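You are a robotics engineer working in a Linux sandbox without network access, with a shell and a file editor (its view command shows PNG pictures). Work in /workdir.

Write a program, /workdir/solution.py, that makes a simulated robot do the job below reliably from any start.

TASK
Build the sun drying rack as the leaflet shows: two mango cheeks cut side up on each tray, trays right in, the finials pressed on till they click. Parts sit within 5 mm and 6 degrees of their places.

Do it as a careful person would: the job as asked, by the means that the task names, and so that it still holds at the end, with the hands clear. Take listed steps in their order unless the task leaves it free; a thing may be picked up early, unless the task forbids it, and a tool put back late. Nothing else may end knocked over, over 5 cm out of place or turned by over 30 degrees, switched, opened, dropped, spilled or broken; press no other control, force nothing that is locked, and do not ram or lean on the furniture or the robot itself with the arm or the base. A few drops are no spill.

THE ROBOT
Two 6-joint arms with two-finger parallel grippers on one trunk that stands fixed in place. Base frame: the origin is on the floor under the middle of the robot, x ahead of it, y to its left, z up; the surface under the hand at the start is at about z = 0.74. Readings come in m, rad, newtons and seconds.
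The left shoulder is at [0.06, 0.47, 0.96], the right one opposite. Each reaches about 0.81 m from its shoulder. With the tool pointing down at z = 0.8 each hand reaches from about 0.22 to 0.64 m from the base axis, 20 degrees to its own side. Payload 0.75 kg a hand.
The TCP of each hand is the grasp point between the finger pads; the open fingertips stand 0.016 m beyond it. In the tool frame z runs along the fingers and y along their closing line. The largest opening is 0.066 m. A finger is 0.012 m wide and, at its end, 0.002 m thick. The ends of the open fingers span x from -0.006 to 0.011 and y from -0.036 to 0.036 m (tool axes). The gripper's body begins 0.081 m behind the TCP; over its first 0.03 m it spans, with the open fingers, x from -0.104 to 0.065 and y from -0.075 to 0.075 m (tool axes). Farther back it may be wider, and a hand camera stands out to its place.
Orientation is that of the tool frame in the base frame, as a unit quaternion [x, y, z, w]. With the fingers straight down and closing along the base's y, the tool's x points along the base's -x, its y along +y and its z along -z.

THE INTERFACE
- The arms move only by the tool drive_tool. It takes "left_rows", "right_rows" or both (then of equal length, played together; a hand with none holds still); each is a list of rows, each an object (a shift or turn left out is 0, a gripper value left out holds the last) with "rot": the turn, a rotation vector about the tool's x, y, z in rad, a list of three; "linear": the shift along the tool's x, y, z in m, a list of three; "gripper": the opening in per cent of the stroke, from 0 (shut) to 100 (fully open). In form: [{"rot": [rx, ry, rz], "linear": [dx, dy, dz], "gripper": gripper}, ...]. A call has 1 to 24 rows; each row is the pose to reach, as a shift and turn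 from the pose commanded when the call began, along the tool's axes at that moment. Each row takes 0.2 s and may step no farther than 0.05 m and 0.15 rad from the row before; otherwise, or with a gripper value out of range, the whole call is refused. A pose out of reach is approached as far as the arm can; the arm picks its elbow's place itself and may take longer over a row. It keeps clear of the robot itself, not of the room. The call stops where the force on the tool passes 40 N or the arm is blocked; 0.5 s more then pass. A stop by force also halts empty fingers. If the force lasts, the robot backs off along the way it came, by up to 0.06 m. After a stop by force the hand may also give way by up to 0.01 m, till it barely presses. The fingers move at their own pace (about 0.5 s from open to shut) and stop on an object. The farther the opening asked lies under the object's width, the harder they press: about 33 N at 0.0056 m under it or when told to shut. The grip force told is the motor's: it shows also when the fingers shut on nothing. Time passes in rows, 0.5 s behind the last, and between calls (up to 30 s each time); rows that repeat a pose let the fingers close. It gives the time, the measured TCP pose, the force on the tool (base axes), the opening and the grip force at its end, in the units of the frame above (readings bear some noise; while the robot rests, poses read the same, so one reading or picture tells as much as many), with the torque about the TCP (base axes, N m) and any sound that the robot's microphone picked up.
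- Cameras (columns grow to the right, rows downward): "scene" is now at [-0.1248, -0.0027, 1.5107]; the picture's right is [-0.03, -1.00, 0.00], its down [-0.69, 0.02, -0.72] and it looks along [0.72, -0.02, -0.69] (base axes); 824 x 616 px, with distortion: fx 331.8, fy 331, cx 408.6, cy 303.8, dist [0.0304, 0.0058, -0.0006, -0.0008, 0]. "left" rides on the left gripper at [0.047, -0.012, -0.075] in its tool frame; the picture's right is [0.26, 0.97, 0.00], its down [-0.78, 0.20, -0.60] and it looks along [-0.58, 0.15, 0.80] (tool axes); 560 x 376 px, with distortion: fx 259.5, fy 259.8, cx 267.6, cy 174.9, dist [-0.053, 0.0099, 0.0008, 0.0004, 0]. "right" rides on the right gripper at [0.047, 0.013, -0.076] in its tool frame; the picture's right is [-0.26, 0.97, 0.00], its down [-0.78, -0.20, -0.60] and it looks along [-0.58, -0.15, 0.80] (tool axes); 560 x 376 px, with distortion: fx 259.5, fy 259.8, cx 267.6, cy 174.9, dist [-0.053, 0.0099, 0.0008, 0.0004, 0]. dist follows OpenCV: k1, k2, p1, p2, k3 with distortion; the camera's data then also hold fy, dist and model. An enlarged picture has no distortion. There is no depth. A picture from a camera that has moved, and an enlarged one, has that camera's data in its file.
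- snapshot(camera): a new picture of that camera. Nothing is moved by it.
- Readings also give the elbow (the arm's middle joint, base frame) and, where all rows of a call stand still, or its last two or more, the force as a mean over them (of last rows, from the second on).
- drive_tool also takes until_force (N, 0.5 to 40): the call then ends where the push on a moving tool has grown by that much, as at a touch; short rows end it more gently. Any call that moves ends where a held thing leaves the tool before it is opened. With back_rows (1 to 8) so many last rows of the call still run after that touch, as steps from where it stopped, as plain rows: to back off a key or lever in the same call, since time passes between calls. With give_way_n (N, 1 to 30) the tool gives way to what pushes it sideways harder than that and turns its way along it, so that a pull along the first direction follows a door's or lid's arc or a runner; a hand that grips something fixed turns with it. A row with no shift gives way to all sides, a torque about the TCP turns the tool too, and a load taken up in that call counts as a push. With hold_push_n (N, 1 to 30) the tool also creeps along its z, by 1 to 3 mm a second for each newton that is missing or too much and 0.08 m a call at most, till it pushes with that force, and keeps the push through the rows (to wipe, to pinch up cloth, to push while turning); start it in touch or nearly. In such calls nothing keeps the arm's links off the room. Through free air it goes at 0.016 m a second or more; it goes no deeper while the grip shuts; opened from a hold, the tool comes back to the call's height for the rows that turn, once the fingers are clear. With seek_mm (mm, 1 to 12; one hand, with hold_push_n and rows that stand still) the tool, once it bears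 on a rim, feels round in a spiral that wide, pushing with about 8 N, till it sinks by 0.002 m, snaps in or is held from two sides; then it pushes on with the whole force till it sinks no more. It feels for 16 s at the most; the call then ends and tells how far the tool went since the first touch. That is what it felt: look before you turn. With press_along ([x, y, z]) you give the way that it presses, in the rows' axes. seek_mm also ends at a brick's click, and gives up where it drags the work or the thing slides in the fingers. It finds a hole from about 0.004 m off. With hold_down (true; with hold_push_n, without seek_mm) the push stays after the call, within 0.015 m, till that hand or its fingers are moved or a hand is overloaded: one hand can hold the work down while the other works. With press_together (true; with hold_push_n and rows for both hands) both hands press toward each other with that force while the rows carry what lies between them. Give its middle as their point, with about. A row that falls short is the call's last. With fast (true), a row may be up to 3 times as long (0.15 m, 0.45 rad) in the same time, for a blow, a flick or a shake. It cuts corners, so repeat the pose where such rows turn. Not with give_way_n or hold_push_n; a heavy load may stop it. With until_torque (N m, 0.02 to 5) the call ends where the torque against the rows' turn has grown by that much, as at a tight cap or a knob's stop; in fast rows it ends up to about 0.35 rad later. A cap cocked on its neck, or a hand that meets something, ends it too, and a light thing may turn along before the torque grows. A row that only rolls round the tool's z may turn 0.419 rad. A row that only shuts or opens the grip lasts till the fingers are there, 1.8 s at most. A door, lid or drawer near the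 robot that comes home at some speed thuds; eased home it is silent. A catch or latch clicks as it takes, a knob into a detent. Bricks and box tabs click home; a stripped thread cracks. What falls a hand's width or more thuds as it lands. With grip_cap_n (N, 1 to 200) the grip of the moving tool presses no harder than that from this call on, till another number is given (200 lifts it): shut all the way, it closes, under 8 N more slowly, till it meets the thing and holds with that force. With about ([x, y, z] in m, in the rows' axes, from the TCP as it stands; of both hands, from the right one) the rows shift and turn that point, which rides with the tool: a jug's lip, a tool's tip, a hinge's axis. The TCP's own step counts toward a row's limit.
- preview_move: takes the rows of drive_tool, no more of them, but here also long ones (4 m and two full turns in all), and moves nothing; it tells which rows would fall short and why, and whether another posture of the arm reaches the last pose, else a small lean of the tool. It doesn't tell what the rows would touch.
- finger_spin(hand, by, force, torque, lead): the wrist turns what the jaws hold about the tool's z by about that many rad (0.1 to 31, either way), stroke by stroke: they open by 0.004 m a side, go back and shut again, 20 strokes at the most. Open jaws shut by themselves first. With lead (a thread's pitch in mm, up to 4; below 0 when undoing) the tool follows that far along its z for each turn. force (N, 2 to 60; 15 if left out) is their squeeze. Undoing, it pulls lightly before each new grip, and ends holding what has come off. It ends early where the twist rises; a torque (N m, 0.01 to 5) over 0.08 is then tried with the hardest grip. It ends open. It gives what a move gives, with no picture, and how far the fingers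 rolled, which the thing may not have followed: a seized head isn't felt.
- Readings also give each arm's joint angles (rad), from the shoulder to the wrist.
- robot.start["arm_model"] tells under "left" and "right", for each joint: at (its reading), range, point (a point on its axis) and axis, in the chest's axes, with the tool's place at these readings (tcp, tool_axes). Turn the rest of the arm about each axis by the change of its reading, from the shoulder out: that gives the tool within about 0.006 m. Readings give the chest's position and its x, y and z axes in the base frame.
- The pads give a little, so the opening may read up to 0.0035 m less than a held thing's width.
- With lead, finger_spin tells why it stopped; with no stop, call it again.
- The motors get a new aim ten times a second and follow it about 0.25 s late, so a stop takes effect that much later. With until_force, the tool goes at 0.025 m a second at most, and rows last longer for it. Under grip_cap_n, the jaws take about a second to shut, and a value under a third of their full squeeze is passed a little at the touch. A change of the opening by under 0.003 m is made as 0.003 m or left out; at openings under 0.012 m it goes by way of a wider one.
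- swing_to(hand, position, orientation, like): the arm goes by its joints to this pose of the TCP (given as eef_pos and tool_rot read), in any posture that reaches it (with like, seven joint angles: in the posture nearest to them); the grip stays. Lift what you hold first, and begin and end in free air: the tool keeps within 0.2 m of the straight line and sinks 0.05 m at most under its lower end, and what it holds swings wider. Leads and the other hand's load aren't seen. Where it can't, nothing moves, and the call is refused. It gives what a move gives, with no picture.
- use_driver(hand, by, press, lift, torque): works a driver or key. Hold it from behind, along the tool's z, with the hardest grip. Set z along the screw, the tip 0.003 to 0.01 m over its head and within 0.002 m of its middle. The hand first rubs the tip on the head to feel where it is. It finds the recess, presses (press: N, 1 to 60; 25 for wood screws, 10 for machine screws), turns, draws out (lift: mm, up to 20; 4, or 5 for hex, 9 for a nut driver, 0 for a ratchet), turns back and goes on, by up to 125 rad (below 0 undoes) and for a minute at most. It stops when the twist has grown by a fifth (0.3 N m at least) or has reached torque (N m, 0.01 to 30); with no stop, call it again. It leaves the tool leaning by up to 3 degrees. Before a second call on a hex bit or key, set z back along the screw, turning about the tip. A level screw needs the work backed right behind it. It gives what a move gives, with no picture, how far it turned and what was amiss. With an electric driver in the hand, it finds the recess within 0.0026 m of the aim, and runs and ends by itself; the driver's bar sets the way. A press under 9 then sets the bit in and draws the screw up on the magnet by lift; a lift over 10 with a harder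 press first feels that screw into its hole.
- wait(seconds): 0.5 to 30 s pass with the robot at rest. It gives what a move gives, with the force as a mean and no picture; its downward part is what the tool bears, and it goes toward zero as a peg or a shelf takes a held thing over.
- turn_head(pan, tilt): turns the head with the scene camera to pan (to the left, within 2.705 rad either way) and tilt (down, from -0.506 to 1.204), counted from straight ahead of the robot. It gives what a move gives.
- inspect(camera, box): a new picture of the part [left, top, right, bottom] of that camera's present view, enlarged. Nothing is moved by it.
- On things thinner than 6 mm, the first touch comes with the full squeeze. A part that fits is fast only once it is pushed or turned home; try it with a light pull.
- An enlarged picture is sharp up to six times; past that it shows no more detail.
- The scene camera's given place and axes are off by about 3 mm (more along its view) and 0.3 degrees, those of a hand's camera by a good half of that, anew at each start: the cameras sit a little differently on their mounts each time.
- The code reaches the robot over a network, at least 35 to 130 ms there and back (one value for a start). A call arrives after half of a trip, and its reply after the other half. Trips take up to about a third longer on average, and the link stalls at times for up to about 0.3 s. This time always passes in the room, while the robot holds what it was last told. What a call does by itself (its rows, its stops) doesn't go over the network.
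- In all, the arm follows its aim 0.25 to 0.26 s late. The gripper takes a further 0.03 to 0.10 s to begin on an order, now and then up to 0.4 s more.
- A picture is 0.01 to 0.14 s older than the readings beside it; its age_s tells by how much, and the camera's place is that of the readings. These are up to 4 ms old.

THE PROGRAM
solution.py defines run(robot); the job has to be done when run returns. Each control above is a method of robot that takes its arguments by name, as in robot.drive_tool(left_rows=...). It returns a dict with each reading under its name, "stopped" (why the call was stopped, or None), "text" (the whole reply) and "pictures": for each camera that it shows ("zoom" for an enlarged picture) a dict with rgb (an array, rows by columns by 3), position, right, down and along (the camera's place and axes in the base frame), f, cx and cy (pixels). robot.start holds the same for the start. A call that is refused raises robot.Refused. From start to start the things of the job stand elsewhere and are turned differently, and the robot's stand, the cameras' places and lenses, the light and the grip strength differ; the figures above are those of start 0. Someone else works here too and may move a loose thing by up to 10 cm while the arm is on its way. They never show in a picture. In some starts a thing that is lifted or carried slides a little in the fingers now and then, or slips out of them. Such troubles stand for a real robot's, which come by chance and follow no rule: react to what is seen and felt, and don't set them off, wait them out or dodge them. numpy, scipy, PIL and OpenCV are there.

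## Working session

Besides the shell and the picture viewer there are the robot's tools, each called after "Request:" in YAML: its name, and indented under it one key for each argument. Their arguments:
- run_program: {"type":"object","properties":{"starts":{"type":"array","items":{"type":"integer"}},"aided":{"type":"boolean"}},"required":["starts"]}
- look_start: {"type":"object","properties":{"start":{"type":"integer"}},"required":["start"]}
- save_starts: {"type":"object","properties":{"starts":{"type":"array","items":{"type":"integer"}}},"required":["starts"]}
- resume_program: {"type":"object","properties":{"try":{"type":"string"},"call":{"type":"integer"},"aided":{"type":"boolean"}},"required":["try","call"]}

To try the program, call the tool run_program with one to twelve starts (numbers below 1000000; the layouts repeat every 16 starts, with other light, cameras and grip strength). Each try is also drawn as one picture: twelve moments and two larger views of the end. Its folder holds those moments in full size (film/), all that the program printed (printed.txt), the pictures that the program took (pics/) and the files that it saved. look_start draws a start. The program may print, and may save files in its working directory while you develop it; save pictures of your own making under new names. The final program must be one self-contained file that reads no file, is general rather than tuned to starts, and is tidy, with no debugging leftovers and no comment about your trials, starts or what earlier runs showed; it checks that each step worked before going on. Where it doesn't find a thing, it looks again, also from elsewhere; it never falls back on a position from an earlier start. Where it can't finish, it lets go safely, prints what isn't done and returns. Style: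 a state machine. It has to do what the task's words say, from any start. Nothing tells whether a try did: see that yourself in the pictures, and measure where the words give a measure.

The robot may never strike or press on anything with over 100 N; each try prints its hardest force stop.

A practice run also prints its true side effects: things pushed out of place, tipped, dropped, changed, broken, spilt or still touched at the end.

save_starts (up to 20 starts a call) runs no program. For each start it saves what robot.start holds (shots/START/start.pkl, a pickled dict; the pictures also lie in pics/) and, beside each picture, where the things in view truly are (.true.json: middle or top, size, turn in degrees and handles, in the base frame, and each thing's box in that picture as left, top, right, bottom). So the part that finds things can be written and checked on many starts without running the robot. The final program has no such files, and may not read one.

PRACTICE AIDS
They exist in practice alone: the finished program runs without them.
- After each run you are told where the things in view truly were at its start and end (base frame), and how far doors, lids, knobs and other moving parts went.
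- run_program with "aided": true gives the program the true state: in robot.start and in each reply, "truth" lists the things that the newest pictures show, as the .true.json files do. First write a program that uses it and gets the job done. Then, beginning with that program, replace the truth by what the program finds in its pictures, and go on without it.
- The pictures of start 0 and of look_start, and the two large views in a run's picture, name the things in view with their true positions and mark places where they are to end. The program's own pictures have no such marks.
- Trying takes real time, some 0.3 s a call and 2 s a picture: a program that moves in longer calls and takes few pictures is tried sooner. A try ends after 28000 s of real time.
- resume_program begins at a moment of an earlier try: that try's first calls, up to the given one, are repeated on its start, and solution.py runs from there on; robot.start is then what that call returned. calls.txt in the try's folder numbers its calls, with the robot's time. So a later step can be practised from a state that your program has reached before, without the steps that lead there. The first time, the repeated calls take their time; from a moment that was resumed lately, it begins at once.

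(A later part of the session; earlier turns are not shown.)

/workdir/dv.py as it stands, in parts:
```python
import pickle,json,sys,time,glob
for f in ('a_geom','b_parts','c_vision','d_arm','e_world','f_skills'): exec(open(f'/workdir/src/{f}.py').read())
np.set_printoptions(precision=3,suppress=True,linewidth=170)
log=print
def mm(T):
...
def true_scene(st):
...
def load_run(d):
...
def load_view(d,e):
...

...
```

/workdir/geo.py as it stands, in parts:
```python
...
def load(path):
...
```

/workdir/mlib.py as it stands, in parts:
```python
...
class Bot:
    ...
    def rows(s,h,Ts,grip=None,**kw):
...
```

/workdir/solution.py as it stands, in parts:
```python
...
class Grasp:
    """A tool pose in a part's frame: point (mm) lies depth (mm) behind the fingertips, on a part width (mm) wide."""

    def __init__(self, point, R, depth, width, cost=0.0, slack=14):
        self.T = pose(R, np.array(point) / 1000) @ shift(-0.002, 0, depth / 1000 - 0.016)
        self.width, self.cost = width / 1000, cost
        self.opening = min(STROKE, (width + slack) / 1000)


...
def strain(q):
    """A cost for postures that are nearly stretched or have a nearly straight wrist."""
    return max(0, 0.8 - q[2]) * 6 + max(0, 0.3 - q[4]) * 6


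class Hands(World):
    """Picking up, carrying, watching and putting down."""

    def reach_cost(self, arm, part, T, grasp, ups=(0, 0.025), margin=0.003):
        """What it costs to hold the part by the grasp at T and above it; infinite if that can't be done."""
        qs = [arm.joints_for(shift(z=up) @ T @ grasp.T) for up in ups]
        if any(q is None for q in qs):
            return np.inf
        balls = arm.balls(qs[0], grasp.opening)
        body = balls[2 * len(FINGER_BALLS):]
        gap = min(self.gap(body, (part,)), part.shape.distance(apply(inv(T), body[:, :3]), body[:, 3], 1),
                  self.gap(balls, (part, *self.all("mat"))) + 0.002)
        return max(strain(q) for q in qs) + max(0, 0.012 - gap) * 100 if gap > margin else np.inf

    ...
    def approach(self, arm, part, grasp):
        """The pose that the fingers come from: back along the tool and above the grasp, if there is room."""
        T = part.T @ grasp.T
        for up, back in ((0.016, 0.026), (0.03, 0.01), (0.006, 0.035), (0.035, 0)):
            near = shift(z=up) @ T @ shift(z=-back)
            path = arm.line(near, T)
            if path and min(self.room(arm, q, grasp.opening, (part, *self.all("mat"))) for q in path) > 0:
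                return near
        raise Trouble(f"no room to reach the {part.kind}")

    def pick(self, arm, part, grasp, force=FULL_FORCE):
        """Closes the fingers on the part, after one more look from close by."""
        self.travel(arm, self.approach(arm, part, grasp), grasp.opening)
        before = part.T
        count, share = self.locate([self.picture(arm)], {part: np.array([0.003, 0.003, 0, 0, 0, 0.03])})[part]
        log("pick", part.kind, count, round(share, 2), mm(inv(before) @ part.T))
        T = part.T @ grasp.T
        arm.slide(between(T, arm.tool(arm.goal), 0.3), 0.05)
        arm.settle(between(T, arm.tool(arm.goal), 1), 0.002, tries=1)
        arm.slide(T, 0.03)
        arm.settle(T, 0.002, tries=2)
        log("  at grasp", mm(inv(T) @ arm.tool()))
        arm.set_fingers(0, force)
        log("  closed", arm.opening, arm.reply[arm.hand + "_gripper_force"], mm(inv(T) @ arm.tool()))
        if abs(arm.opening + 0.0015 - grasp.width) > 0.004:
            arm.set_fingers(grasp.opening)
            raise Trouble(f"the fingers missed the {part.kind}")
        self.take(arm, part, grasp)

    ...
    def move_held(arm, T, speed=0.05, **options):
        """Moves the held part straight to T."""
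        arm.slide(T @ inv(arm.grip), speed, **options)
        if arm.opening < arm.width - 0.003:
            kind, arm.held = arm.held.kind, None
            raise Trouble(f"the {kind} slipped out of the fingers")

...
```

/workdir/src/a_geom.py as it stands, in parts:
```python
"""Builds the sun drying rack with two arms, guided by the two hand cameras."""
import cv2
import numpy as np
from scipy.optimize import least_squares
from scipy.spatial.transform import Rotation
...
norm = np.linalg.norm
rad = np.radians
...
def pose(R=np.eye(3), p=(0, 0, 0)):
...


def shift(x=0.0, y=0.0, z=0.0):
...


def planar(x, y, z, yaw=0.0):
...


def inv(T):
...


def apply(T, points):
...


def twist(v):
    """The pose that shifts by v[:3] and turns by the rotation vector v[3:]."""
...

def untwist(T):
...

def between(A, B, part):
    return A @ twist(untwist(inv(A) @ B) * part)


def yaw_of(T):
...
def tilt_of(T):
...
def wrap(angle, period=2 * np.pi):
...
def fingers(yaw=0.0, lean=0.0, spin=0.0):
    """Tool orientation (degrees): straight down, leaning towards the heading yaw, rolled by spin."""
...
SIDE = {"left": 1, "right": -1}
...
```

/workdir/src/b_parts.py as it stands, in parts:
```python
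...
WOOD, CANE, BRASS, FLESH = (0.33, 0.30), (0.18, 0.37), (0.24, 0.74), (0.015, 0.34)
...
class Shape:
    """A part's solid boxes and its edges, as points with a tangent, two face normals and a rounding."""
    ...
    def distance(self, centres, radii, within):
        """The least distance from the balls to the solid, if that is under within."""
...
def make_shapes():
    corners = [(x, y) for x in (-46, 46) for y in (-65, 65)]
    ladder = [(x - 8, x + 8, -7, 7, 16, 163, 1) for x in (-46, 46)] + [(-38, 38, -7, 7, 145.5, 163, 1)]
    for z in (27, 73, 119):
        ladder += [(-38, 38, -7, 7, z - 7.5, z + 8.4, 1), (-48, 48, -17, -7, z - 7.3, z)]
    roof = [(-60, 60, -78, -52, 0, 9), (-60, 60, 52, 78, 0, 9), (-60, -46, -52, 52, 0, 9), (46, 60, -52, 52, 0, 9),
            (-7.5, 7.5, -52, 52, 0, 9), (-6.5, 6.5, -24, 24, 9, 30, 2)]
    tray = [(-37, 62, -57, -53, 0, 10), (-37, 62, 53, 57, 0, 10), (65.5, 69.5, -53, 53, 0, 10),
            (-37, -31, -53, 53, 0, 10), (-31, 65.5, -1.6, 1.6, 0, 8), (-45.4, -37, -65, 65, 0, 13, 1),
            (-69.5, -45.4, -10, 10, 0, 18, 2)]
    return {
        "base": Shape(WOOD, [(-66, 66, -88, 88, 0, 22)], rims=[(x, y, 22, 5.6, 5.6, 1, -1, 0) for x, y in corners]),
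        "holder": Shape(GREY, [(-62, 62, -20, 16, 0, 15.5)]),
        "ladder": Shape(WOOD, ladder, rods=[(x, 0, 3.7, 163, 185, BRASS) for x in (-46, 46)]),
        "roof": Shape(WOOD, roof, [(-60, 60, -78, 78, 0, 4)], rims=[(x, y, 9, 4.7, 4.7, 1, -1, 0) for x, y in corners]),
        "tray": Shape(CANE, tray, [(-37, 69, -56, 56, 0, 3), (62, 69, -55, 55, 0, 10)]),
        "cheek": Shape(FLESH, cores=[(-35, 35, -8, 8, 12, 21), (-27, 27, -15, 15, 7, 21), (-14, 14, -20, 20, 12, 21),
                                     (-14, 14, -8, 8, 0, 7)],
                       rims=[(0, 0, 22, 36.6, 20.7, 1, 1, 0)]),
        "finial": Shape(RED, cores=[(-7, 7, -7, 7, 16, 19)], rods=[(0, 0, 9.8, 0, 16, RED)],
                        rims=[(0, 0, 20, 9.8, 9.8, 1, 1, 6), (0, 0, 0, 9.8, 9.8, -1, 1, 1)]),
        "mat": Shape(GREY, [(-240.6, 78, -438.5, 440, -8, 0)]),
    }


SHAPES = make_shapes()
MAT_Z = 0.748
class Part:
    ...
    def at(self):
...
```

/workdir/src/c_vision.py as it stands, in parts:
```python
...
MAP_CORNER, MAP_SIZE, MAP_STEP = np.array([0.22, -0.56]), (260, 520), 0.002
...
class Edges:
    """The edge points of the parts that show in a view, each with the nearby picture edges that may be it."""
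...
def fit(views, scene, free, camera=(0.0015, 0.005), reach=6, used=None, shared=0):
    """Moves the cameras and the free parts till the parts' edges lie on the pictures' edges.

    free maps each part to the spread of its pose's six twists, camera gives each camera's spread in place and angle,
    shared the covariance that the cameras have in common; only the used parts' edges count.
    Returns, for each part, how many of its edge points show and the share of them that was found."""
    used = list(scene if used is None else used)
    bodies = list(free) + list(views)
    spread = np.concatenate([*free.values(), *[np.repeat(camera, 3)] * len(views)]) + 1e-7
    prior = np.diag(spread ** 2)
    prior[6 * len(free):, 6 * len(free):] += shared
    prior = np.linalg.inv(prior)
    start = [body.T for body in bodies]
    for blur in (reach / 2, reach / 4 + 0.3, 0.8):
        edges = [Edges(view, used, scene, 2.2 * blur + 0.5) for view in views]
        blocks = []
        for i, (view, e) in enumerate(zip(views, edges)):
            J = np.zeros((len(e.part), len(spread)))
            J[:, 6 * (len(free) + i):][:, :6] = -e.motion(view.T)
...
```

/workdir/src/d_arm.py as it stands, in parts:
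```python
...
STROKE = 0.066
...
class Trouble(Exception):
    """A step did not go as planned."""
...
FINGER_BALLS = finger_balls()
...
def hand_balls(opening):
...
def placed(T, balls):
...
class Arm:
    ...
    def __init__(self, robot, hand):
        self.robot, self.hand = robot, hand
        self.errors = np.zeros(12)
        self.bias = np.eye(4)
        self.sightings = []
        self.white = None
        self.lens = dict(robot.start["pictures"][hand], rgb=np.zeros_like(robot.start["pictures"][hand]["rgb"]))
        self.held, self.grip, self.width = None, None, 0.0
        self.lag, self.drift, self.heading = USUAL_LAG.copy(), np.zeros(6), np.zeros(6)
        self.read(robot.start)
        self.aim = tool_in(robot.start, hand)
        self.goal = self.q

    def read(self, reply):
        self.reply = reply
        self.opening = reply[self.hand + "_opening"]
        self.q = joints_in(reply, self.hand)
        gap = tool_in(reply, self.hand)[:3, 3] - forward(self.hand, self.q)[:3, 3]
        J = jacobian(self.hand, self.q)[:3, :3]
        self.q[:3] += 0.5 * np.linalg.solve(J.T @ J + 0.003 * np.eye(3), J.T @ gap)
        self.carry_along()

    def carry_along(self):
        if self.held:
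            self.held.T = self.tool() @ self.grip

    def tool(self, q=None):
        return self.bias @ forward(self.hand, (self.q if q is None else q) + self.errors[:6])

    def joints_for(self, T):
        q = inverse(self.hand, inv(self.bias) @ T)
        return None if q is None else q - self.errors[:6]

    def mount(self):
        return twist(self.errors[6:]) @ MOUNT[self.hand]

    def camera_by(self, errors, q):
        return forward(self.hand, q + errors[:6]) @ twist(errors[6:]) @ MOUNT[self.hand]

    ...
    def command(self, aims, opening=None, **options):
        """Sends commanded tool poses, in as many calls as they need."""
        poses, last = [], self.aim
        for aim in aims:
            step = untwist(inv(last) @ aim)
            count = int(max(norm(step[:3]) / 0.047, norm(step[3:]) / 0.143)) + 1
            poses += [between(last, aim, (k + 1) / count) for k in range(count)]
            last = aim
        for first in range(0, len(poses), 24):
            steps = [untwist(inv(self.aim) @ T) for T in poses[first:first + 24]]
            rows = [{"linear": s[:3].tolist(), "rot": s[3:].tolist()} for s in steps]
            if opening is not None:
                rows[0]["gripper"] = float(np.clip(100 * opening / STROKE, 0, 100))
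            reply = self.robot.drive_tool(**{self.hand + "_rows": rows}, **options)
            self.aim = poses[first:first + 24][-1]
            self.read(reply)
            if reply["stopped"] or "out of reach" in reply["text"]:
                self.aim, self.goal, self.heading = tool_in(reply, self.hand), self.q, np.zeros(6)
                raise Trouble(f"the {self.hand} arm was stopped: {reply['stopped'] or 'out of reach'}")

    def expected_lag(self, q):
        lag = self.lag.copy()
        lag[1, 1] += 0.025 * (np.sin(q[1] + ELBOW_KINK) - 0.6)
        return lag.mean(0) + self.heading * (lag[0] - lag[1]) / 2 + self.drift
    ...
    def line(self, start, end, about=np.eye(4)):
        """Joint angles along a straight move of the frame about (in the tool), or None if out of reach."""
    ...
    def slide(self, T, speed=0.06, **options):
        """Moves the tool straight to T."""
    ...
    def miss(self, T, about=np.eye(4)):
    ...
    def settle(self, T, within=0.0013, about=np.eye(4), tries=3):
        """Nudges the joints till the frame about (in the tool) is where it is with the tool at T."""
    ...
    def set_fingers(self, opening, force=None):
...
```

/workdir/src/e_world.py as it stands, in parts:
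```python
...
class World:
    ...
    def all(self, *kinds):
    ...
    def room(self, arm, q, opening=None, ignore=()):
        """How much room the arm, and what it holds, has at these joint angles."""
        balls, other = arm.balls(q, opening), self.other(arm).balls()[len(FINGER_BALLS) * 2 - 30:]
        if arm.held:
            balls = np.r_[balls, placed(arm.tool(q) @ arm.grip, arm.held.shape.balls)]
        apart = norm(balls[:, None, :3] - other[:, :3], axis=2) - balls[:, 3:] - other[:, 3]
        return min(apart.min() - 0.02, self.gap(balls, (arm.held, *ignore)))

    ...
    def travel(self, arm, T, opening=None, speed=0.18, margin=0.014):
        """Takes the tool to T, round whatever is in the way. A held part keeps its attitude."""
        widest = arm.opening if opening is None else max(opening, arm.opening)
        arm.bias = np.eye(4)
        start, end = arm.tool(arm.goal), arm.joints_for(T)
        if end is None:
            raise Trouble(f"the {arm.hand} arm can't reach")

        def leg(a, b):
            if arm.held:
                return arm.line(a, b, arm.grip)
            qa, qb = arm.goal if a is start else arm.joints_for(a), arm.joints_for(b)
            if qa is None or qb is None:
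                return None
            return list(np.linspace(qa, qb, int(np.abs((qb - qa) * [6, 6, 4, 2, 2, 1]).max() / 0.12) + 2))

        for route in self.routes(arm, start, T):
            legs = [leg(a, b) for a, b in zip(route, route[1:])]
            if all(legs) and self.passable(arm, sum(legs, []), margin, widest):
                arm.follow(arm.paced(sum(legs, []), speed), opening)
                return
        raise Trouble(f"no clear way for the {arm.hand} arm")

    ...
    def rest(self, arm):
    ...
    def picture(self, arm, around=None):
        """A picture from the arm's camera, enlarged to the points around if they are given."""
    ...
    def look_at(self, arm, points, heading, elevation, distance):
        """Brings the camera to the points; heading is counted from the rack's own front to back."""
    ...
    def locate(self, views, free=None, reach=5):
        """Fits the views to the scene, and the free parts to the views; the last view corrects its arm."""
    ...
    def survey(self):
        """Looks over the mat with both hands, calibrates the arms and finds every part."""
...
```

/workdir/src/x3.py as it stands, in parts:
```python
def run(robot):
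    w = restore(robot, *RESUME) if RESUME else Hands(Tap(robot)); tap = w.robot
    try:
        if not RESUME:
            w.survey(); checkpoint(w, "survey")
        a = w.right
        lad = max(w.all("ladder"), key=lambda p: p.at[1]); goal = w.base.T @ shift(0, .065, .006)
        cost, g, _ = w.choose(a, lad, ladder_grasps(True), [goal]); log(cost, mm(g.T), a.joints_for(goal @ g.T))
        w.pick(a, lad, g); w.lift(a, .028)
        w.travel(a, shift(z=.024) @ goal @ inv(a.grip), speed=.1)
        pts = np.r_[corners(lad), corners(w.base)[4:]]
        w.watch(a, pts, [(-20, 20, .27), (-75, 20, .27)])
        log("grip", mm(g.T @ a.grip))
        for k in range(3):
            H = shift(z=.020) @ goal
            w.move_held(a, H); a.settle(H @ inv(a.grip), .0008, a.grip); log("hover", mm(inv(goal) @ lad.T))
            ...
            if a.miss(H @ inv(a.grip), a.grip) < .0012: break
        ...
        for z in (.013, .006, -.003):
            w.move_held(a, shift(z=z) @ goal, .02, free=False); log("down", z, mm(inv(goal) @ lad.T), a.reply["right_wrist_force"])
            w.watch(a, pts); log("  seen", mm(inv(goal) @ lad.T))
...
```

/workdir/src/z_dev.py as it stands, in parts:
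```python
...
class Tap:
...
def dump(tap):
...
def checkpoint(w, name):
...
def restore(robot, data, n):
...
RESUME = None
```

View /workdir/pics/a.png

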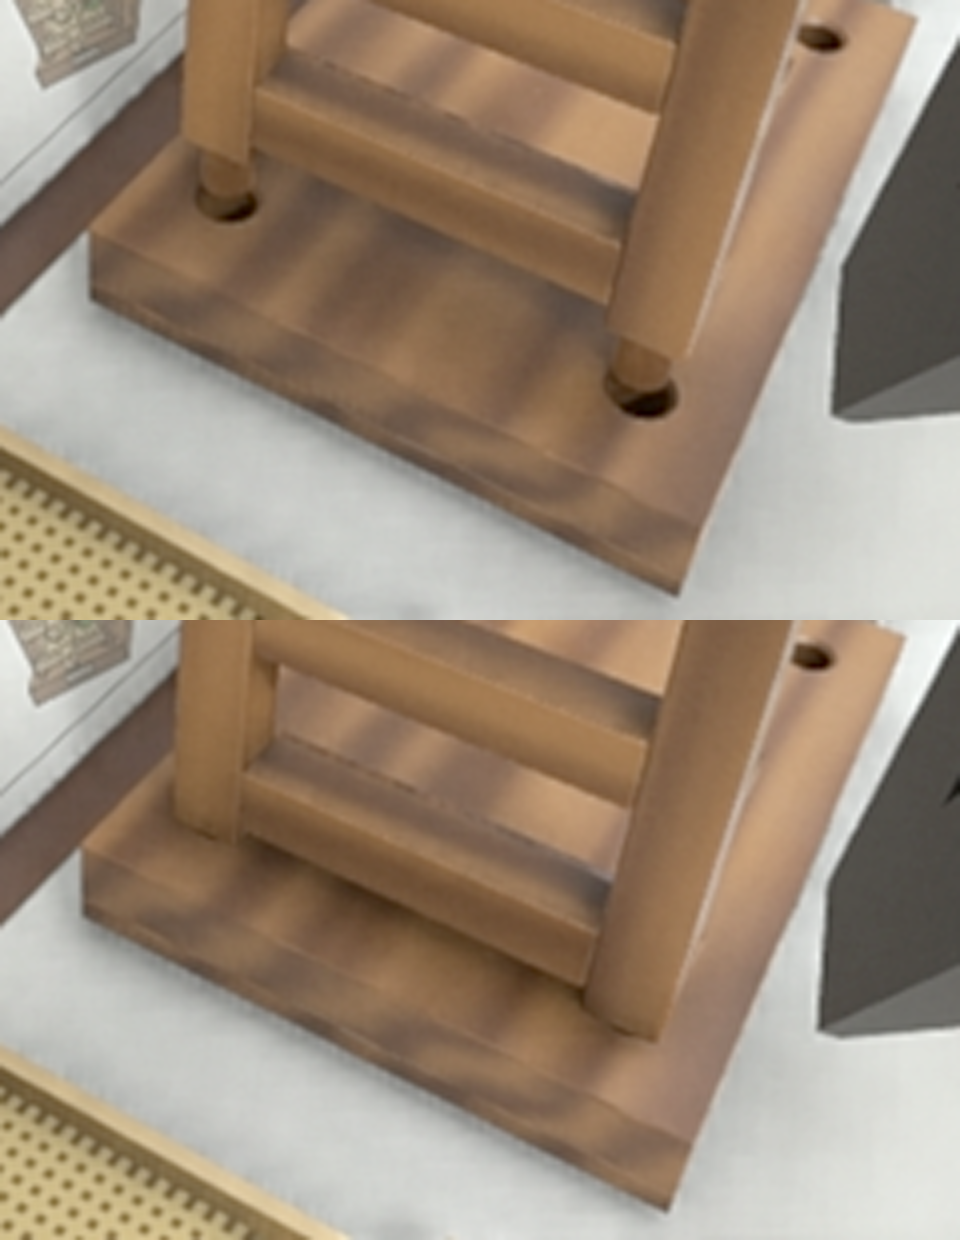

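```bash
cd /workdir
cat >> dv.py <<'E'

def edgefit(d,kind,ns=None,reach=3):
    "mean displacement (mm) of each straight edge of a kind over a run's views"
    V,C=load_run(d); rows={}
    for e in V:
        if not e['scene'] or (ns and e['n'] not in ns): continue
        v=load_view(d,e)
        for p in v.scene:
            if p.kind!=kind: continue
            E=Edges(v,[p],v.scene,reach)
            if not len(E.uv): continue
            L=apply(inv(p.T),E.points); sl=E.slope@p.T[:3,:3]
            idx=norm(L[:,None]-p.shape.points[None],axis=2).argmin(1)
            for i,s,o,m in zip(idx,sl,E.offsets[:,0],E.merit[:,0]):
                t=p.shape.tangent[i]; ax=np.abs(t).argmax()
                if abs(t[ax])<.999 or m<.08: continue
                P=(p.shape.points[i]+p.shape.rounding[i]*(p.shape.face1[i]+p.shape.face2[i]))*1000; P[ax]=np.nan
                rows.setdefault(str(P.round(1)),[]).append(np.r_[s/1000,o])
    for k,r in sorted(rows.items()):
        r=np.array(r)
        if len(r)<25: continue
        w=np.ones(len(r))
        for _ in range(6):
            H=r[:,:3].T@(r[:,:3]*w[:,None])+np.eye(3)*.5; x=np.linalg.solve(H,r[:,:3].T@(r[:,3]*w)); res=r[:,3]-r[:,:3]@x; w=1/(1+(res/.5)**2)
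        print(k,len(r),x.round(1),'+-',np.sqrt(np.diag(np.linalg.inv(H))).round(1),'res',np.median(np.abs(res)).round(2))
E
python3 -c "
from dv import *
edgefit('008_start12','base'); print(); edgefit('008_start12','ladder',range(43,70))"
```

```text
[  nan -59.4  22. ] 30 [0.  0.3 0.3] +- [1.4 0.5 0.4] res 0.17
[  nan -70.6  22. ] 32 [-0.   0.2 -0.1] +- [1.4 0.4 0.4] res 0.22
[ nan -88.   0.] 109 [0.  0.3 1.2] +- [1.4 0.3 0.5] res 0.13
[ nan -88.  22.] 342 [-0.   0.5  0.9] +- [1.4 0.1 0.1] res 0.14
[ nan 59.4 22. ] 26 [0.  0.2 0.5] +- [1.4 0.4 0.5] res 0.25
[ nan 70.6 22. ] 34 [ 0.   0.6 -0.1] +- [1.4 0.4 0.5] res 0.33
[-51.6   nan  22. ] 30 [-1.1  0.   0.6] +- [0.4 1.4 0.6] res 0.24
[-66.  nan   0.] 471 [-0.4  0.   1. ] +- [0.4 1.4 0.5] res 0.14
[-66.  nan  22.] 276 [-1.   0.   1.3] +- [0.6 1.4 0.6] res 0.41
[-66. -88.  nan] 25 [-0.5  0.4 -0. ] +- [0.4 0.5 1.4] res 0.11
[40.4  nan 22. ] 33 [-0.8  0.   0.6] +- [0.5 1.4 0.6] res 0.27
[51.6  nan 22. ] 30 [-0.4 -0.  -0.1] +- [0.7 1.4 0.7] res 0.27
[66. 88. nan] 60 [-0.3 -0.3  0. ] +- [0.3 0.4 1.4] res 0.14
[66. nan 22.] 565 [-0.5  0.   0.6] +- [0.2 1.4 0.2] res 0.32
[nan 88.  0.] 432 [ 0.  -0.   0.6] +- [1.4 0.2 0.3] res 0.19
[nan 88. 22.] 302 [0.  0.3 0.8] +- [1.4 0.1 0.1] res 0.26

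[  nan   7.  111.5] 224 [-0.   0.  -0.1] +- [1.4 0.2 0.1] res 0.09
[  nan   7.  127.4] 132 [ 0.  -0.4 -1.1] +- [1.4 0.2 0.2] res 0.11
[  nan   7.  145.5] 235 [-0.   0.2  0. ] +- [1.4 0.2 0.1] res 0.12
[  nan  -7.  127.4] 210 [ 0.   0.1 -0.1] +- [1.4 0.2 0.1] res 0.13
[ 54.  nan 163.] 44 [-0.3 -0.   0.3] +- [0.9 1.4 0.6] res 0.12
[ nan   7. 163.] 262 [0.1 0.1 0. ] +- [1.3 0.2 0.1] res 0.16
[ nan  -7. 163.] 297 [-0.1  0.1  0.4] +- [1.4 0.1 0.1] res 0.37
[ nan  7.  19.5] 182 [-0.   0.2  0.2] +- [1.4 0.3 0.3] res 0.1
[ nan  7.  35.4] 178 [0.  2.2 1.2] +- [1.4 0.5 0.5] res 0.52
[ nan  7.  65.5] 180 [-0. -0.  0.] +- [1.4 0.4 0.3] res 0.13
[ nan  7.  81.4] 83 [-0.   0.2  0.5] +- [1.4 0.3 0.3] res 0.46
[ nan -17.  27.] 124 [ 0.  -0.4 -0.5] +- [1.4 0.8 0.7] res 0.17
[ nan -17.  73.] 137 [0.  0.6 0.7] +- [1.4 0.7 0.6] res 0.27
[ nan -7.  35.4] 172 [-0.   0.4  1.6] +- [1.4 0.6 0.5] res 0.76
[ nan -7.  81.4] 175 [-0.  -0.1 -0.2] +- [1.4 0.5 0.3] res 0.17
[-38.   7.  nan] 275 [ 0.  -0.2 -0. ] +- [0.1 0.2 1.4] res 0.22
[-46.   0.  nan] 90 [ 0.2 -0.  -0. ] +- [0.1 0.1 1.4] res 0.3
[-54.   7.  nan] 348 [ 0.   0.1 -0. ] +- [0.1 0.1 1.4] res 0.3
[-54.  -7.  nan] 461 [ 1.5 -0.7 -0. ] +- [0.  0.1 1.4] res 0.29
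[-54.  nan  16.] 47 [ 0.9  0.  -1.6] +- [0.2 1.4 1. ] res 0.39
[38.  7. nan] 172 [-0.4  0.1 -0. ] +- [0.1 0.2 1.4] res 0.3
[38. -7. nan] 186 [ 0.3  0.1 -0. ] +- [0.2 0.3 1.4] res 0.11
[46.  0. nan] 417 [0. 0. 0.] +- [0.1 0.1 1.4] res 0.09
[54.  7. nan] 475 [ 0.  -0.2 -0. ] +- [0.1 0.1 1.4] res 0.15
[nan  7. 16.] 78 [ 0.  -0.3 -2.7] +- [1.4 0.4 0.4] res 0.15
```

```bash
cd /workdir && python3 - <<'E'
import re
s=open('src/b_parts.py').read()
s=s.replace('[(x - 8, x + 8, -7, 7, 16, 163, 1) for x in (-46, 46)]','[(x - 8, x + 8, -7, 7, 14.3, 163, 1) for x in (-46, 46)]')
s=s.replace('[(-66, 66, -88, 88, 0, 22)], rims=[(x, y, 22, 5.6','[(-66, 66, -88, 88, 0.7, 23)], rims=[(x, y, 23, 5.6')
s=s.replace('Shape(WOOD, ladder, rods=','Shape(WOOD, ladder, [(x - 5, x + 5, -5, 5, 0, 14) for x in (-46, 46)],\n                        rods=')
open('src/b_parts.py','w').write(s)
E
python3 -c "
from dv import *
for st in range(16):
    sc=true_scene(st); b=sc[0]
    f=lambda k:' '.join('(%d,%d,%d)'%(*((p.at-b.at)[:2]*1000).round(),round(np.degrees(wrap(yaw_of(p.T),np.pi if k in('roof','cheek') else 2*np.pi)))) if k!='finial' else '(%d,%d)'%(*((p.at-b.at)[:2]*1000).round(),) for p in sc if p.kind==k)
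    print(st,b.at[:2],'T',f('tray'),'R',f('roof'),'C',f('cheek'),'F',f('finial'))
"
```

```text
0 [ 0.57  -0.017] T (3,185,0) (3,350,0) (-159,350,0) R (23,-331,7) C (-198,-165,-90) (-149,-69,-21) (-219,-266,48) (-114,-239,37) (-187,-371,-84) (-93,-376,85) F (-195,225) (-148,226) (-214,71) (-113,52)
1 [ 0.52  -0.017] T (3,185,0) (3,350,0) (-159,350,0) R (39,-311,-81) C (-198,-165,-90) (-122,-56,47) (-198,-270,-85) (-123,-270,-90) (-198,-375,-80) (-123,-375,-85) F (-195,225) (-135,225) (-210,187) (-153,93)
2 [ 0.57  -0.017] T (2,185,0) (2,350,0) (-160,350,0) R (39,-321,-65) C (-211,-171,-40) (-135,-81,3) (-198,-270,-85) (-117,-233,77) (-198,-375,-80) (-123,-375,-85) F (-223,204) (-135,225) (-180,105) (-156,165)
3 [ 0.52  -0.067] T (3,185,0) (3,350,0) (-159,350,0) R (5,-342,0) C (-207,-78,52) (-123,-165,85) (-198,-270,-85) (-118,-301,-51) (-198,-375,-80) (-116,-399,81) F (-226,205) (-135,225) (-154,61) (-111,108)
4 [ 0.52  -0.067] T (3,185,0) (3,350,0) (-159,350,0) R (38,-321,9) C (-198,-165,-90) (-119,-91,-90) (-198,-270,-85) (-123,-270,-90) (-205,-386,10) (-102,-371,88) F (-211,200) (-113,251) (-151,97) (-135,165)
5 [ 0.62  -0.067] T (3,185,0) (3,350,0) (-159,350,0) R (42,-344,-67) C (-229,-114,-35) (-123,-165,85) (-198,-270,-85) (-123,-270,-90) (-209,-368,65) (-123,-375,-85) F (-209,233) (-135,225) (-173,58) (-106,132)
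6 [ 0.57  -0.017] T (3,185,0) (3,350,0) (-172,344,74) R (33,-323,-59) C (-197,-133,0) (-123,-165,85) (-211,-304,-5) (-123,-270,-90) (-204,-388,29) (-123,-375,-85) F (-221,232) (-148,222) (-207,103) (-143,52)
7 [ 0.57  -0.017] T (3,185,0) (3,350,0) (-159,350,0) R (26,-340,87) C (-198,-165,-90) (-125,-140,61) (-198,-270,-85) (-123,-270,-90) (-198,-375,-80) (-123,-375,-85) F (-178,224) (-138,235) (-197,91) (-142,66)
8 [ 0.57  -0.017] T (2,185,0) (2,350,0) (-160,350,0) R (5,-342,0) C (-168,-69,63) (-123,-165,85) (-221,-261,61) (-123,-270,-90) (-198,-375,-80) (-123,-375,-85) F (-210,222) (-135,225) (-207,94) (-147,95)
9 [ 0.57  -0.017] T (3,185,0) (3,350,0) (-159,350,0) R (5,-342,0) C (-179,-60,0) (-123,-165,85) (-202,-219,77) (-123,-270,-90) (-207,-370,22) (-123,-375,-85) F (-195,225) (-135,225) (-198,114) (-148,121)
10 [ 0.57  -0.067] T (3,185,0) (3,350,0) (-159,350,0) R (15,-350,-46) C (-184,-65,53) (-118,-173,39) (-198,-270,-85) (-123,-270,-90) (-198,-375,-80) (-123,-375,-85) F (-179,221) (-137,248) (-195,165) (-163,106)
11 [ 0.57  -0.017] T (3,185,0) (3,350,0) (-159,350,0) R (64,-350,-73) C (-198,-165,-90) (-116,-112,-90) (-198,-270,-85) (-123,-270,-90) (-217,-404,42) (-123,-375,-85) F (-214,232) (-135,225) (-158,127) (-123,64)
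12 [ 0.57  -0.017] T (3,185,0) (3,350,0) (-159,350,0) R (5,-342,0) C (-151,-50,12) (-132,-143,27) (-198,-270,-85) (-123,-270,-90) (-198,-375,-80) (-123,-375,-85) F (-195,225) (-115,254) (-189,100) (-108,140)
13 [ 0.52  -0.067] T (3,185,0) (40,348,106) (-159,350,0) R (64,-324,14) C (-192,-95,-83) (-106,-120,-88) (-198,-270,-85) (-123,-270,-90) (-198,-375,-80) (-111,-375,-72) F (-189,241) (-149,211) (-209,138) (-102,65)
14 [ 0.52  -0.067] T (3,185,0) (3,350,0) (-189,340,79) R (44,-329,-70) C (-214,-136,-30) (-119,-46,70) (-198,-270,-85) (-123,-270,-90) (-198,-375,-80) (-123,-375,-85) F (-199,210) (-147,232) (-178,90) (-153,171)
15 [ 0.52  -0.067] T (3,185,0) (3,350,0) (-159,350,0) R (54,-341,-28) C (-198,-165,-90) (-133,-64,24) (-198,-270,-85) (-123,-270,-90) (-198,-375,-80) (-123,-375,-85) F (-221,244) (-135,225) (-194,115) (-116,129)
```

```bash
cd /workdir && python3 - <<'E'
s=open('src/a_geom.py').read()
s=s.replace('''def between(A, B, part):''','''def adjoint(T):
    """Turns a small twist in the frame T into the same twist in T's parent frame."""
    R = T[:3, :3]
    return np.block([[R, np.cross(T[:3, 3], R.T).T], [0 * R, R]])


def between(A, B, part):''')
s=s.replace("from scipy.optimize","from scipy.linalg import block_diag\nfrom scipy.optimize")
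open('src/a_geom.py','w').write(s)

s=open('src/c_vision.py').read()
s=s.replace('''    spread = np.concatenate([*free.values(), *[np.repeat(camera, 3)] * len(views)]) + 1e-7
    prior = np.diag(spread ** 2)
''','''    spread = block_diag(*(s if s.ndim > 1 else np.diag(s) for s in [*free.values(), *[np.repeat(camera, 3)] * len(views)]))
    prior = spread @ spread.T + 1e-13 * np.eye(len(spread))
''')
open('src/c_vision.py','w').write(s)

s=open('src/d_arm.py').read()
s=s.replace('''        self.held, self.grip, self.width = None, None, 0.0
''','''        self.load, self.width = {}, 0.0
''')
s=s.replace('''        self.carry_along()

    def carry_along(self):
        if self.held:
            self.held.T = self.tool() @ self.grip
''','''        self.carry_along()

    @property
    def held(self):
        """The part in the fingers. It is the first of the load, which maps it and what rides on it to their poses in the tool."""
        return next(iter(self.load), None)

    @property
    def grip(self):
        return self.load[self.held]

    def carry_along(self):
        for part, grip in self.load.items():
            part.T = self.tool() @ grip

    def note_load(self, parts):
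        self.load = {part: inv(self.tool()) @ part.T for part in parts}
''')
s=s.replace('''                raise Trouble(f"the {self.hand} arm was stopped: {reply['stopped'] or 'out of reach'}")
''','''                raise Trouble(f"the {self.hand} arm was stopped: {reply['stopped'] or 'out of reach'}")
            if self.held and opening is None and self.opening < self.width - 0.003:
                kind, self.load = self.held.kind, {}
                raise Trouble(f"the {kind} slipped out of the fingers")
''')
open('src/d_arm.py','w').write(s)

s=open('src/e_world.py').read()
s=s.replace('''        if arm.held:
            balls = np.r_[balls, placed(arm.tool(q) @ arm.grip, arm.held.shape.balls)]
''','''        balls = np.concatenate([balls] + [placed(arm.tool(q) @ grip, part.shape.balls) for part, grip in arm.load.items()])
''')
s=s.replace("self.gap(balls, (arm.held, *ignore))","self.gap(balls, (*arm.load, *ignore))")
s=s.replace('''        arm.bias = np.eye(4)
        start, end''','''        arm.bias = np.eye(4)
        start, end''')
open('src/e_world.py','w').write(s)
E
cat > src/f_skills.py <<'E'
# ---------------------------------------------------------------- handling parts

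# Spreads of a part's pose: in the fingers (tool axes), just measured, newly set down, and left alone on the mat.
IN_HAND = np.array([0.003, 0.0015, 0.003, 0.03, 0.06, 0.03])
STEADY = np.array([0.0007, 0.0007, 0.0007, 0.006, 0.006, 0.006])
SET_DOWN = np.array([0.003, 0.003, 0.002, 0.02, 0.02, 0.03])
AT_REST = np.array([0.003, 0.003, 0, 0, 0, 0.03])
GRIP_FORCE = {"cheek": 4}
FULL_FORCE = 200


class Grasp:
    """A tool pose in a part's frame: point (mm) lies depth (mm) behind the fingertips, on a part width (mm) wide."""

    def __init__(self, point, R, depth, width, cost=0.0, slack=14):
        self.T = pose(R, np.array(point) / 1000) @ shift(-0.002, 0, depth / 1000 - 0.016)
        self.width, self.cost = width / 1000, cost
        self.opening = min(STROKE, (width + slack) / 1000)


def make_grasps():
    leans = [(lean, spin) for lean in range(-60, 61, 5) for spin in (0, 180)]
    return {
        "pin": [Grasp((-46, 0, 175), fingers(yaw, lean), 7, 7.4, abs(lean - 40) / 40 + abs(yaw - 20) / 60)
                for yaw in range(0, 61, 10) for lean in range(30, 76, 5)],
        "rung": [Grasp((0, 0, 154), fingers(0, lean, spin), 11, 14, abs(lean) / 60) for lean, spin in leans],
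        "tray": [Grasp((-57.5, 0, 11), fingers(0, lean, spin), 6 - abs(lean) / 30, 20, abs(lean - 20) / 100)
                 for lean, spin in leans],
        "cheek": [Grasp((0, 0, 20), fingers(0, lean, spin), 8, 42, abs(lean) / 40, 12) for lean, spin in leans],
        "roof": [Grasp((0, 0, 21), fingers(yaw, lean, spin), 7 - abs(lean) / 30, width, abs(lean) / 100, 12)
                 for lean, spin in leans for yaw, width in ((0, 48), (90, 13))],
        "finial": [Grasp((0, 0, 11), fingers(yaw, lean), 6 - lean / 30, 20, lean / 60)
                   for yaw in range(0, 360, 15) for lean in (0, 15, 30, 40, 45, 50, 54, 57, 60, 63)],
    }


GRASPS = make_grasps()
Plan = namedtuple("Plan", "cost arm grasp place")


def corners(part, T=None):
    low, high = part.shape.low.min(0), part.shape.high.max(0)
    return apply(part.T if T is None else T, [np.where([i & 1, i & 2, i & 4], high, low) for i in range(8)])


def strain(q):
    """A cost for postures that are nearly stretched or have a nearly straight wrist."""
    return max(0, 0.8 - q[2]) * 6 + max(0, 0.3 - q[4]) * 6


def footprint(image, shape, T, corner):
    """Draws what the shape at T covers from above into a map with that corner."""
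    cells = (apply(T, shape.points)[:, :2] - corner) / MAP_STEP
    return cv2.fillConvexPoly(image, cv2.convexHull(np.round(cells[:, ::-1]).astype(np.int32)), 1)


class Hands(World):
    """Picking up, carrying, watching and putting down."""

    def riders(self, part):
        """The cheeks that lie on a tray."""
        return [cheek for cheek in self.all("cheek") if part.kind == "tray"
                and np.all(np.abs(apply(inv(part.T), cheek.at) - [0.0165, 0, 0.008]) < [0.05, 0.055, 0.014])]

    # -- choosing how

    def reach_cost(self, arm, part, T, grasp, margin=0.002):
        """What it costs to hold the part by the grasp at T and above it; infinite if that can't be done."""
        qs = []
        for up in (0, 0.025):
            qs.append(arm.joints_for(shift(z=up) @ T @ grasp.T))
            if qs[-1] is None:
                return np.inf
        balls = arm.balls(qs[0], grasp.opening)
        body, moving = balls[2 * len(FINGER_BALLS):], (part, *self.riders(part))
        gap = min(self.gap(body, moving), part.shape.distance(apply(inv(T), body[:, :3]), body[:, 3], 1),
                  self.gap(balls, (*moving, *self.all("mat"))) + 0.003)
        return max(strain(q) for q in qs) + max(0, 0.010 - gap) * 100 if gap > margin else np.inf

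    def options(self, part, places, grasps):
        """Every way to hold the part at one of the places, the cheapest first."""
        plans = (Plan(grasp.cost + self.reach_cost(arm, part, place, grasp), arm, grasp, place)
                 for arm in (self.right, self.left) for grasp in grasps for place in places)
        return sorted((plan for plan in plans if plan.cost < np.inf), key=lambda plan: plan.cost)

    def cheapest(self, part, plans, T):
        """The cheapest of the plans whose hold also serves with the part at T and on the way between, or None."""
        best, costs = None, {}
        for cost, arm, grasp, place in plans:
            if best and cost >= best.cost:
                break
            if (arm, grasp) not in costs:
                costs[arm, grasp] = self.reach_cost(arm, part, T, grasp)
            cost += costs[arm, grasp]
            if cost < (best.cost if best else np.inf) and arm.line(
                    shift(z=0.025) @ T @ grasp.T, shift(z=0.025) @ place @ grasp.T, inv(grasp.T)):
                best = Plan(cost, arm, grasp, place)
        return best

    def free_places(self, part, yaws, towards, keep_off=(), margin=0.012):
        """Clear poses on the mat for the part, those that lie on the way from it towards a point first."""
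        taken = 1 - footprint(np.zeros(MAP_SIZE, np.uint8), SHAPES["mat"], self.base.T, MAP_CORNER)
        for other in (*self.parts, *keep_off):
            if other is not part and other.kind != "mat":
                footprint(taken, other.shape, other.T, MAP_CORNER)
        clear = cv2.distanceTransform(1 - taken, cv2.DIST_L2, 5) * MAP_STEP
        found = []
        for yaw in yaw_of(self.base.T) + rad(yaws):
            outline = footprint(np.zeros((121, 121), np.uint8), part.shape, planar(0, 0, 0, yaw), -60 * MAP_STEP)
            cells = cv2.erode(clear, outline).reshape(26, 10, 52, 10).transpose(0, 2, 1, 3).reshape(26, 52, 100)
            for i, j in np.argwhere(cells.max(2) >= margin):
                at = MAP_CORNER + MAP_STEP * (np.array([i, j]) * 10 + divmod(cells[i, j].argmax(), 10))
                detour = norm(at - part.at[:2]) + 1.5 * norm(at - towards[:2])
                found.append((detour - 8 * min(cells[i, j].max(), 0.03), planar(*at, MAT_Z, yaw)))
        return [T for _, T in sorted(found, key=lambda item: item[0])]

    def stopover(self, part, places, grasps, suits=lambda first, second, spot: True):
        """A free spot where the part can change grips on its way to one of the places, with the plans to and from it."""
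        starts, ends, found = self.options(part, [part.T], grasps), self.options(part, places, grasps), []
        for spot in self.free_places(part, np.arange(0, 1 if part.kind == "finial" else 360, 30), places[0][:3, 3]):
            second = self.cheapest(part, ends, spot)
            first = second and self.cheapest(part, [plan for plan in starts if suits(plan, second, spot)], spot)
            if first:
                found.append((first.cost + second.cost + 0.05 * len(found), first, spot, second))
                if len(found) > 12:
                    break
        if not found:
            raise Trouble(f"no way to bring the {part.kind} to its place")
        return min(found, key=lambda item: item[0])[1:]

    # -- taking and leaving

    def fetch(self, part, places):
        """Lifts the part with a grip that serves at one of the places, after setting it down once if it needs that."""
        plan = self.cheapest(part, self.options(part, places, GRASPS[part.kind]), part.T)
        if not plan:
            first, spot, _ = self.stopover(part, places, GRASPS[part.kind])
            self.pick(first.arm, part, first.grasp)
            self.lift(first.arm, 0.028)
            self.put_down(first.arm, spot)
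            return self.fetch(part, places)
        self.pick(plan.arm, part, plan.grasp)
        self.lift(plan.arm, 0.028)
        return plan.arm, plan.place

    def approach(self, arm, part, grasp):
        """The pose that the fingers come from: back along the tool and above the grasp, if there is room."""
        T = part.T @ grasp.T
        for up, back in ((0.016, 0.026), (0.03, 0.01), (0.006, 0.035), (0.035, 0), (0.024, 0)):
            near = shift(z=up) @ T @ shift(z=-back)
            path = arm.line(near, T)
            if path and min(self.room(arm, q, grasp.opening, (part, *self.all("mat"))) for q in path) > -0.002:
                return near
        raise Trouble(f"no room to reach the {part.kind}")

    def pick(self, arm, part, grasp):
        """Closes the fingers on the part, after one more look from close by."""
        self.make_way(arm, part.T @ grasp.T)
        self.travel(arm, self.approach(arm, part, grasp), grasp.opening)
        before = part.T
        count, share = self.locate([self.picture(arm)], {part: AT_REST})[part]
        log("pick", part.kind, arm.hand, count, round(share, 2), mm(inv(before) @ part.T), "grasp", mm(grasp.T))
        if share < 0.4:
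            raise Trouble(f"the {part.kind} is not where it was")
        T = part.T @ grasp.T
        arm.slide(between(T, arm.tool(arm.goal), 0.5), 0.05)
        arm.settle(between(T, arm.tool(arm.goal), 1), 0.002, tries=1)
        arm.slide(T, 0.03)
        arm.settle(T, 0.002, tries=2)
        log("  at grasp", mm(inv(T) @ arm.tool()))
        self.close_on(arm, part, grasp)

    def close_on(self, arm, part, grasp):
        """Shuts the fingers and notes how the part lies in them: they centre it and turn it along their pads."""
        riders = {rider: inv(part.T) @ rider.T for rider in self.riders(part)}
        arm.set_fingers(0, GRIP_FORCE.get(part.kind, FULL_FORCE))
        log("  closed", arm.opening, arm.reply[arm.hand + "_gripper_force"], mm(inv(part.T @ grasp.T) @ arm.tool()))
        if abs(arm.opening + 0.0015 - grasp.width) > 0.004:
            arm.set_fingers(grasp.opening)
            raise Trouble(f"the fingers missed the {part.kind}")
        grip = twist(untwist(inv(arm.tool()) @ part.T @ grasp.T) * [1, 0, 1, 0.5, 1, 0.5]) @ inv(grasp.T)
        arm.load, arm.width = {part: grip, **{rider: grip @ T for rider, T in riders.items()}}, arm.opening
        arm.carry_along()

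    def make_way(self, arm, T):
        """Sends the other arm to rest if it is near the tool pose T."""
        other = self.other(arm)
        mine, its = placed(T, hand_balls(STROKE)), other.balls()
        if (norm(mine[:, None, :3] - its[:, :3], axis=2) - mine[:, 3:] - its[:, 3]).min() < 0.07:
            self.rest(other)

    @staticmethod
    def move_held(arm, T, speed=0.05, **options):
        """Moves the held part straight to T."""
        arm.slide(T @ inv(arm.grip), speed, **options)

    def lift(self, arm, height):
        self.move_held(arm, shift(z=height) @ arm.tool(arm.goal) @ arm.grip)

    def carry(self, arm, T):
        self.make_way(arm, T @ inv(arm.grip))
        self.travel(arm, T @ inv(arm.grip), speed=0.11)

    def lower(self, arm, T):
        """Carries the held part over T, checks the grip with the hand's own camera and lowers it till it bears."""
        self.carry(arm, shift(z=0.02) @ T)
        self.measure(arm, [self.picture(arm)])
        self.move_held(arm, shift(z=0.006) @ T, 0.04)
        arm.settle(shift(z=0.006) @ T @ inv(arm.grip), 0.0015, arm.grip)
        self.move_held(arm, shift(z=-0.001) @ T, 0.025, free=False)
        log("  lowered", mm(inv(T) @ arm.held.T), arm.reply[arm.hand + "_wrist_force"])

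    def put_down(self, arm, T):
        part = arm.held
        self.lower(arm, T)
        self.release(arm)
        part.T = planar(*part.at[:2], T[2, 3], yaw_of(part.T))
        count, share = self.locate([self.picture(arm)], {part: AT_REST})[part]
        log("  put", count, round(share, 2), mm(inv(T) @ part.T))
        if share < 0.4:
            raise Trouble(f"the {part.kind} did not stay where it was put")

    def release(self, arm, slack=0.008):
        """Opens the fingers a little and draws them off the part."""
        arm.load = {}
        arm.set_fingers(min(STROKE, arm.width + slack), FULL_FORCE)
        for up, back in ((0.016, 0.022), (0.026, 0.005), (0.006, 0.03)):
            away = shift(z=up) @ arm.tool() @ shift(z=-back)
            if arm.joints_for(away) is not None:
                break
        arm.slide(away, 0.05)

    # -- watching

    def measure(self, arm, views, steady=False):
        """Fits what the arm holds to the views and returns the share of its edges that were found."""
        part, before = arm.held, arm.held.T
        free = {p: STEADY if steady else adjoint(inv(grip)) * IN_HAND for p, grip in arm.load.items()}
        for reach in (5,) if steady else (14, 5):
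            count, share = self.locate(views, free, reach)[part]
        arm.note_load(arm.load)
        log("  measure", count, round(share, 2), "moved", mm(inv(before) @ part.T))
        return share

    def views_of(self, eye, points, sights):
        """Pictures of the points from each of the sights, or from where the camera is if there are none."""
        views = []
        for sight in sights or [None]:
            if sight:
                self.look_at(eye, points, *sight)
            views.append(self.picture(eye, points))
        return views

    def watch(self, arm, points, sights=(), steady=False):
        """Measures with the other hand's camera how the held part lies."""
        if self.measure(arm, self.views_of(self.other(arm), points, sights), steady) < 0.4:
            raise Trouble(f"the {arm.held.kind} is not seen in the fingers")

    def align(self, arm, T, points, within, about=np.eye(4)):
        """Brings the frame about of the held part to where it is with the part at T, as the other hand sees it."""
        for _ in range(5):
            self.move_held(arm, T)
            arm.settle(T @ inv(arm.grip), 0.7 * within, arm.grip @ about)
            self.watch(arm, points, steady=True)
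            log("  align", mm(inv(T) @ arm.held.T))
            if arm.miss(T @ inv(arm.grip), arm.grip @ about) < within:
                break

E
sed -i 's/^import cv2/from collections import namedtuple\n\nimport cv2/' src/a_geom.py
cat > src/g_build.py <<'E'
# ---------------------------------------------------------------- the job

# Places in the base's frame, and the cheeks' places in a tray's frame.
LADDER_PLACES = [planar(0, 0.065, 0.0087), planar(0, -0.065, 0.0087, np.pi)]
TRAY_PLACES = [shift(-0.0165, 0, 0.0357 + 0.046 * level) for level in range(3)]
LOADING_PLACE = shift(-0.160)
CHEEK_PLACES = [shift(0.0165, y, 0.003) for y in (0.027, -0.027)]
HALF_TURN = planar(0, 0, 0, np.pi)


def offset(part, T):
    """How far the part is from the pose T, in metres and radians, allowing for its symmetry."""
    step = inv(T) @ part.T
    period = {"cheek": np.pi, "roof": np.pi, "finial": 1e-6}.get(part.kind, 2 * np.pi)
    return norm(step[:3, 3]), np.hypot(tilt_of(step), wrap(yaw_of(step), period))


class Builder(Hands):
    """The steps of the leaflet."""

    def find(self, kind, T, within=0.004, angle=rad(5)):
        """The part of this kind that lies at T, or None."""
        return next((part for part in self.all(kind) if np.all(np.less(offset(part, T), (within, angle)))), None)

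    def loose(self, kind):
        """The parts of this kind that are not yet in the rack or on a tray."""
        riding = [rider for tray in self.all("tray") for rider in self.riders(tray)]
        return [part for part in self.all(kind) if part not in riding
                and np.any(np.abs(apply(inv(self.base.T), part.at)[:2]) > (0.07, 0.09))]

    def sights(self, eye, elevation, distance):
        """Two sight lines from the eye's own side of the rack, well apart."""
        return [(-SIDE[eye.hand] * heading, elevation, distance) for heading in (20, 75)]

    # -- ladders

    def fetch_ladder(self, ladder, goal):
        """Lifts a ladder. One that has to turn round is stood on the mat half way, between the loosened fingers."""
        plan = self.cheapest(ladder, self.options(ladder, [goal], GRASPS["pin"] + GRASPS["rung"]), ladder.T)
        if plan:
            self.pick(plan.arm, ladder, plan.grasp)
            self.lift(plan.arm, 0.028)
            return plan.arm

        def swing(first, second, spot):
            same = first.arm is second.arm and first.grasp.T[:3, 1] @ second.grasp.T[:3, 1] > 0.9
            return same and first.arm.line(spot @ first.grasp.T, spot @ second.grasp.T)

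        first, spot, second = self.stopover(ladder, [goal], GRASPS["rung"], swing)
        arm = first.arm
        log("turn via", mm(inv(self.base.T) @ spot), mm(first.grasp.T), mm(second.grasp.T))
        self.pick(arm, ladder, first.grasp)
        self.lift(arm, 0.028)
        self.lower(arm, spot)
        arm.load = {}
        arm.set_fingers(arm.width + 0.005)
        ladder.T = planar(*ladder.at[:2], MAT_Z, yaw_of(ladder.T))
        arm.slide(ladder.T @ second.grasp.T, 0.07)
        arm.settle(ladder.T @ second.grasp.T, 0.002)
        self.close_on(arm, ladder, second.grasp)
        self.lift(arm, 0.028)
        return arm

    def stand_ladder(self, goal):
        ladder = min(self.loose("ladder"), key=lambda part: norm(part.at - self.base.at))
        arm = self.fetch_ladder(ladder, goal)
        eye = self.other(arm)
        self.carry(arm, shift(z=0.024) @ goal)
        points = np.r_[corners(ladder), corners(ladder, goal)]
        self.watch(arm, points, self.sights(eye, 20, 0.27))
        for _ in range(4):
            self.align(arm, shift(z=0.017) @ goal, points, 0.0011)
            self.move_held(arm, shift(z=0.008) @ goal, 0.02, free=False)
            self.watch(arm, points)
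            log("  entered", mm(inv(goal) @ ladder.T))
            if ladder.at[2] < goal[2, 3] + 0.011:
                break
            self.lift(arm, 0.014)
        else:
            raise Trouble("the ladder's pegs did not find their holes")
        self.move_held(arm, goal, 0.02, free=False)
        self.release(arm, 0.014)
        self.locate([self.picture(eye, points)], {ladder: SET_DOWN})
        log("  stands", mm(inv(goal) @ ladder.T))

E
cat > src/x4.py <<'E'
def run(robot):
    w = restore(robot, *RESUME) if RESUME else Builder(Tap(robot)); tap = w.robot
    try:
        if not RESUME:
            w.survey(); checkpoint(w, "survey")
        for P in LADDER_PLACES:
            if not w.find("ladder", w.base.T @ P):
                w.stand_ladder(w.base.T @ P); checkpoint(w, "ladder")
    except Exception:
        traceback.print_exc(); log(traceback.format_exc())
    dump(tap)
E
sed -i "s/'e_world','f_skills')/'e_world','f_skills','g_build')/" dv.py
cat t11.py
```

```text
from dv import *
for st in(0,1,3,5,10):
    class R: start=pickle.load(open(f'shots/{st%16}/start.pkl','rb'))
    w=Hands(R); w.parts=true_scene(st); w.base=w.parts[0]
    for a in(w.left,w.right): a.q=a.goal=a.joints_for(w.rest_pose(a))
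    a=w.right; lad=max(w.all('ladder'),key=lambda p:p.at[1]); goal=w.base.T@shift(0,.065,.006); t=time.time()
    c,g,_=w.choose(a,lad,ladder_grasps(True),[goal]); z=g.T[:3,2]; print(st,c,np.degrees([np.arctan2(z[1],z[0]),np.arccos(-z[2])]),a.joints_for(goal@g.T),w.approach(a,lad,g)[:3,3],round(time.time()-t,1))
    lad.T=shift(z=.024)@goal; a.q=a.joints_for(lad.T@g.T); a.opening=.007; pts=np.r_[corners(lad),corners(w.base)[4:]]
    for s in[(-20,20,.27),(-75,20,.27)]:
        t=time.time(); T=w.viewpoint(w.left,pts,*s); print('   ',(T@MOUNT['left'])[:3,3]-w.base.at,round(time.time()-t,1))
```

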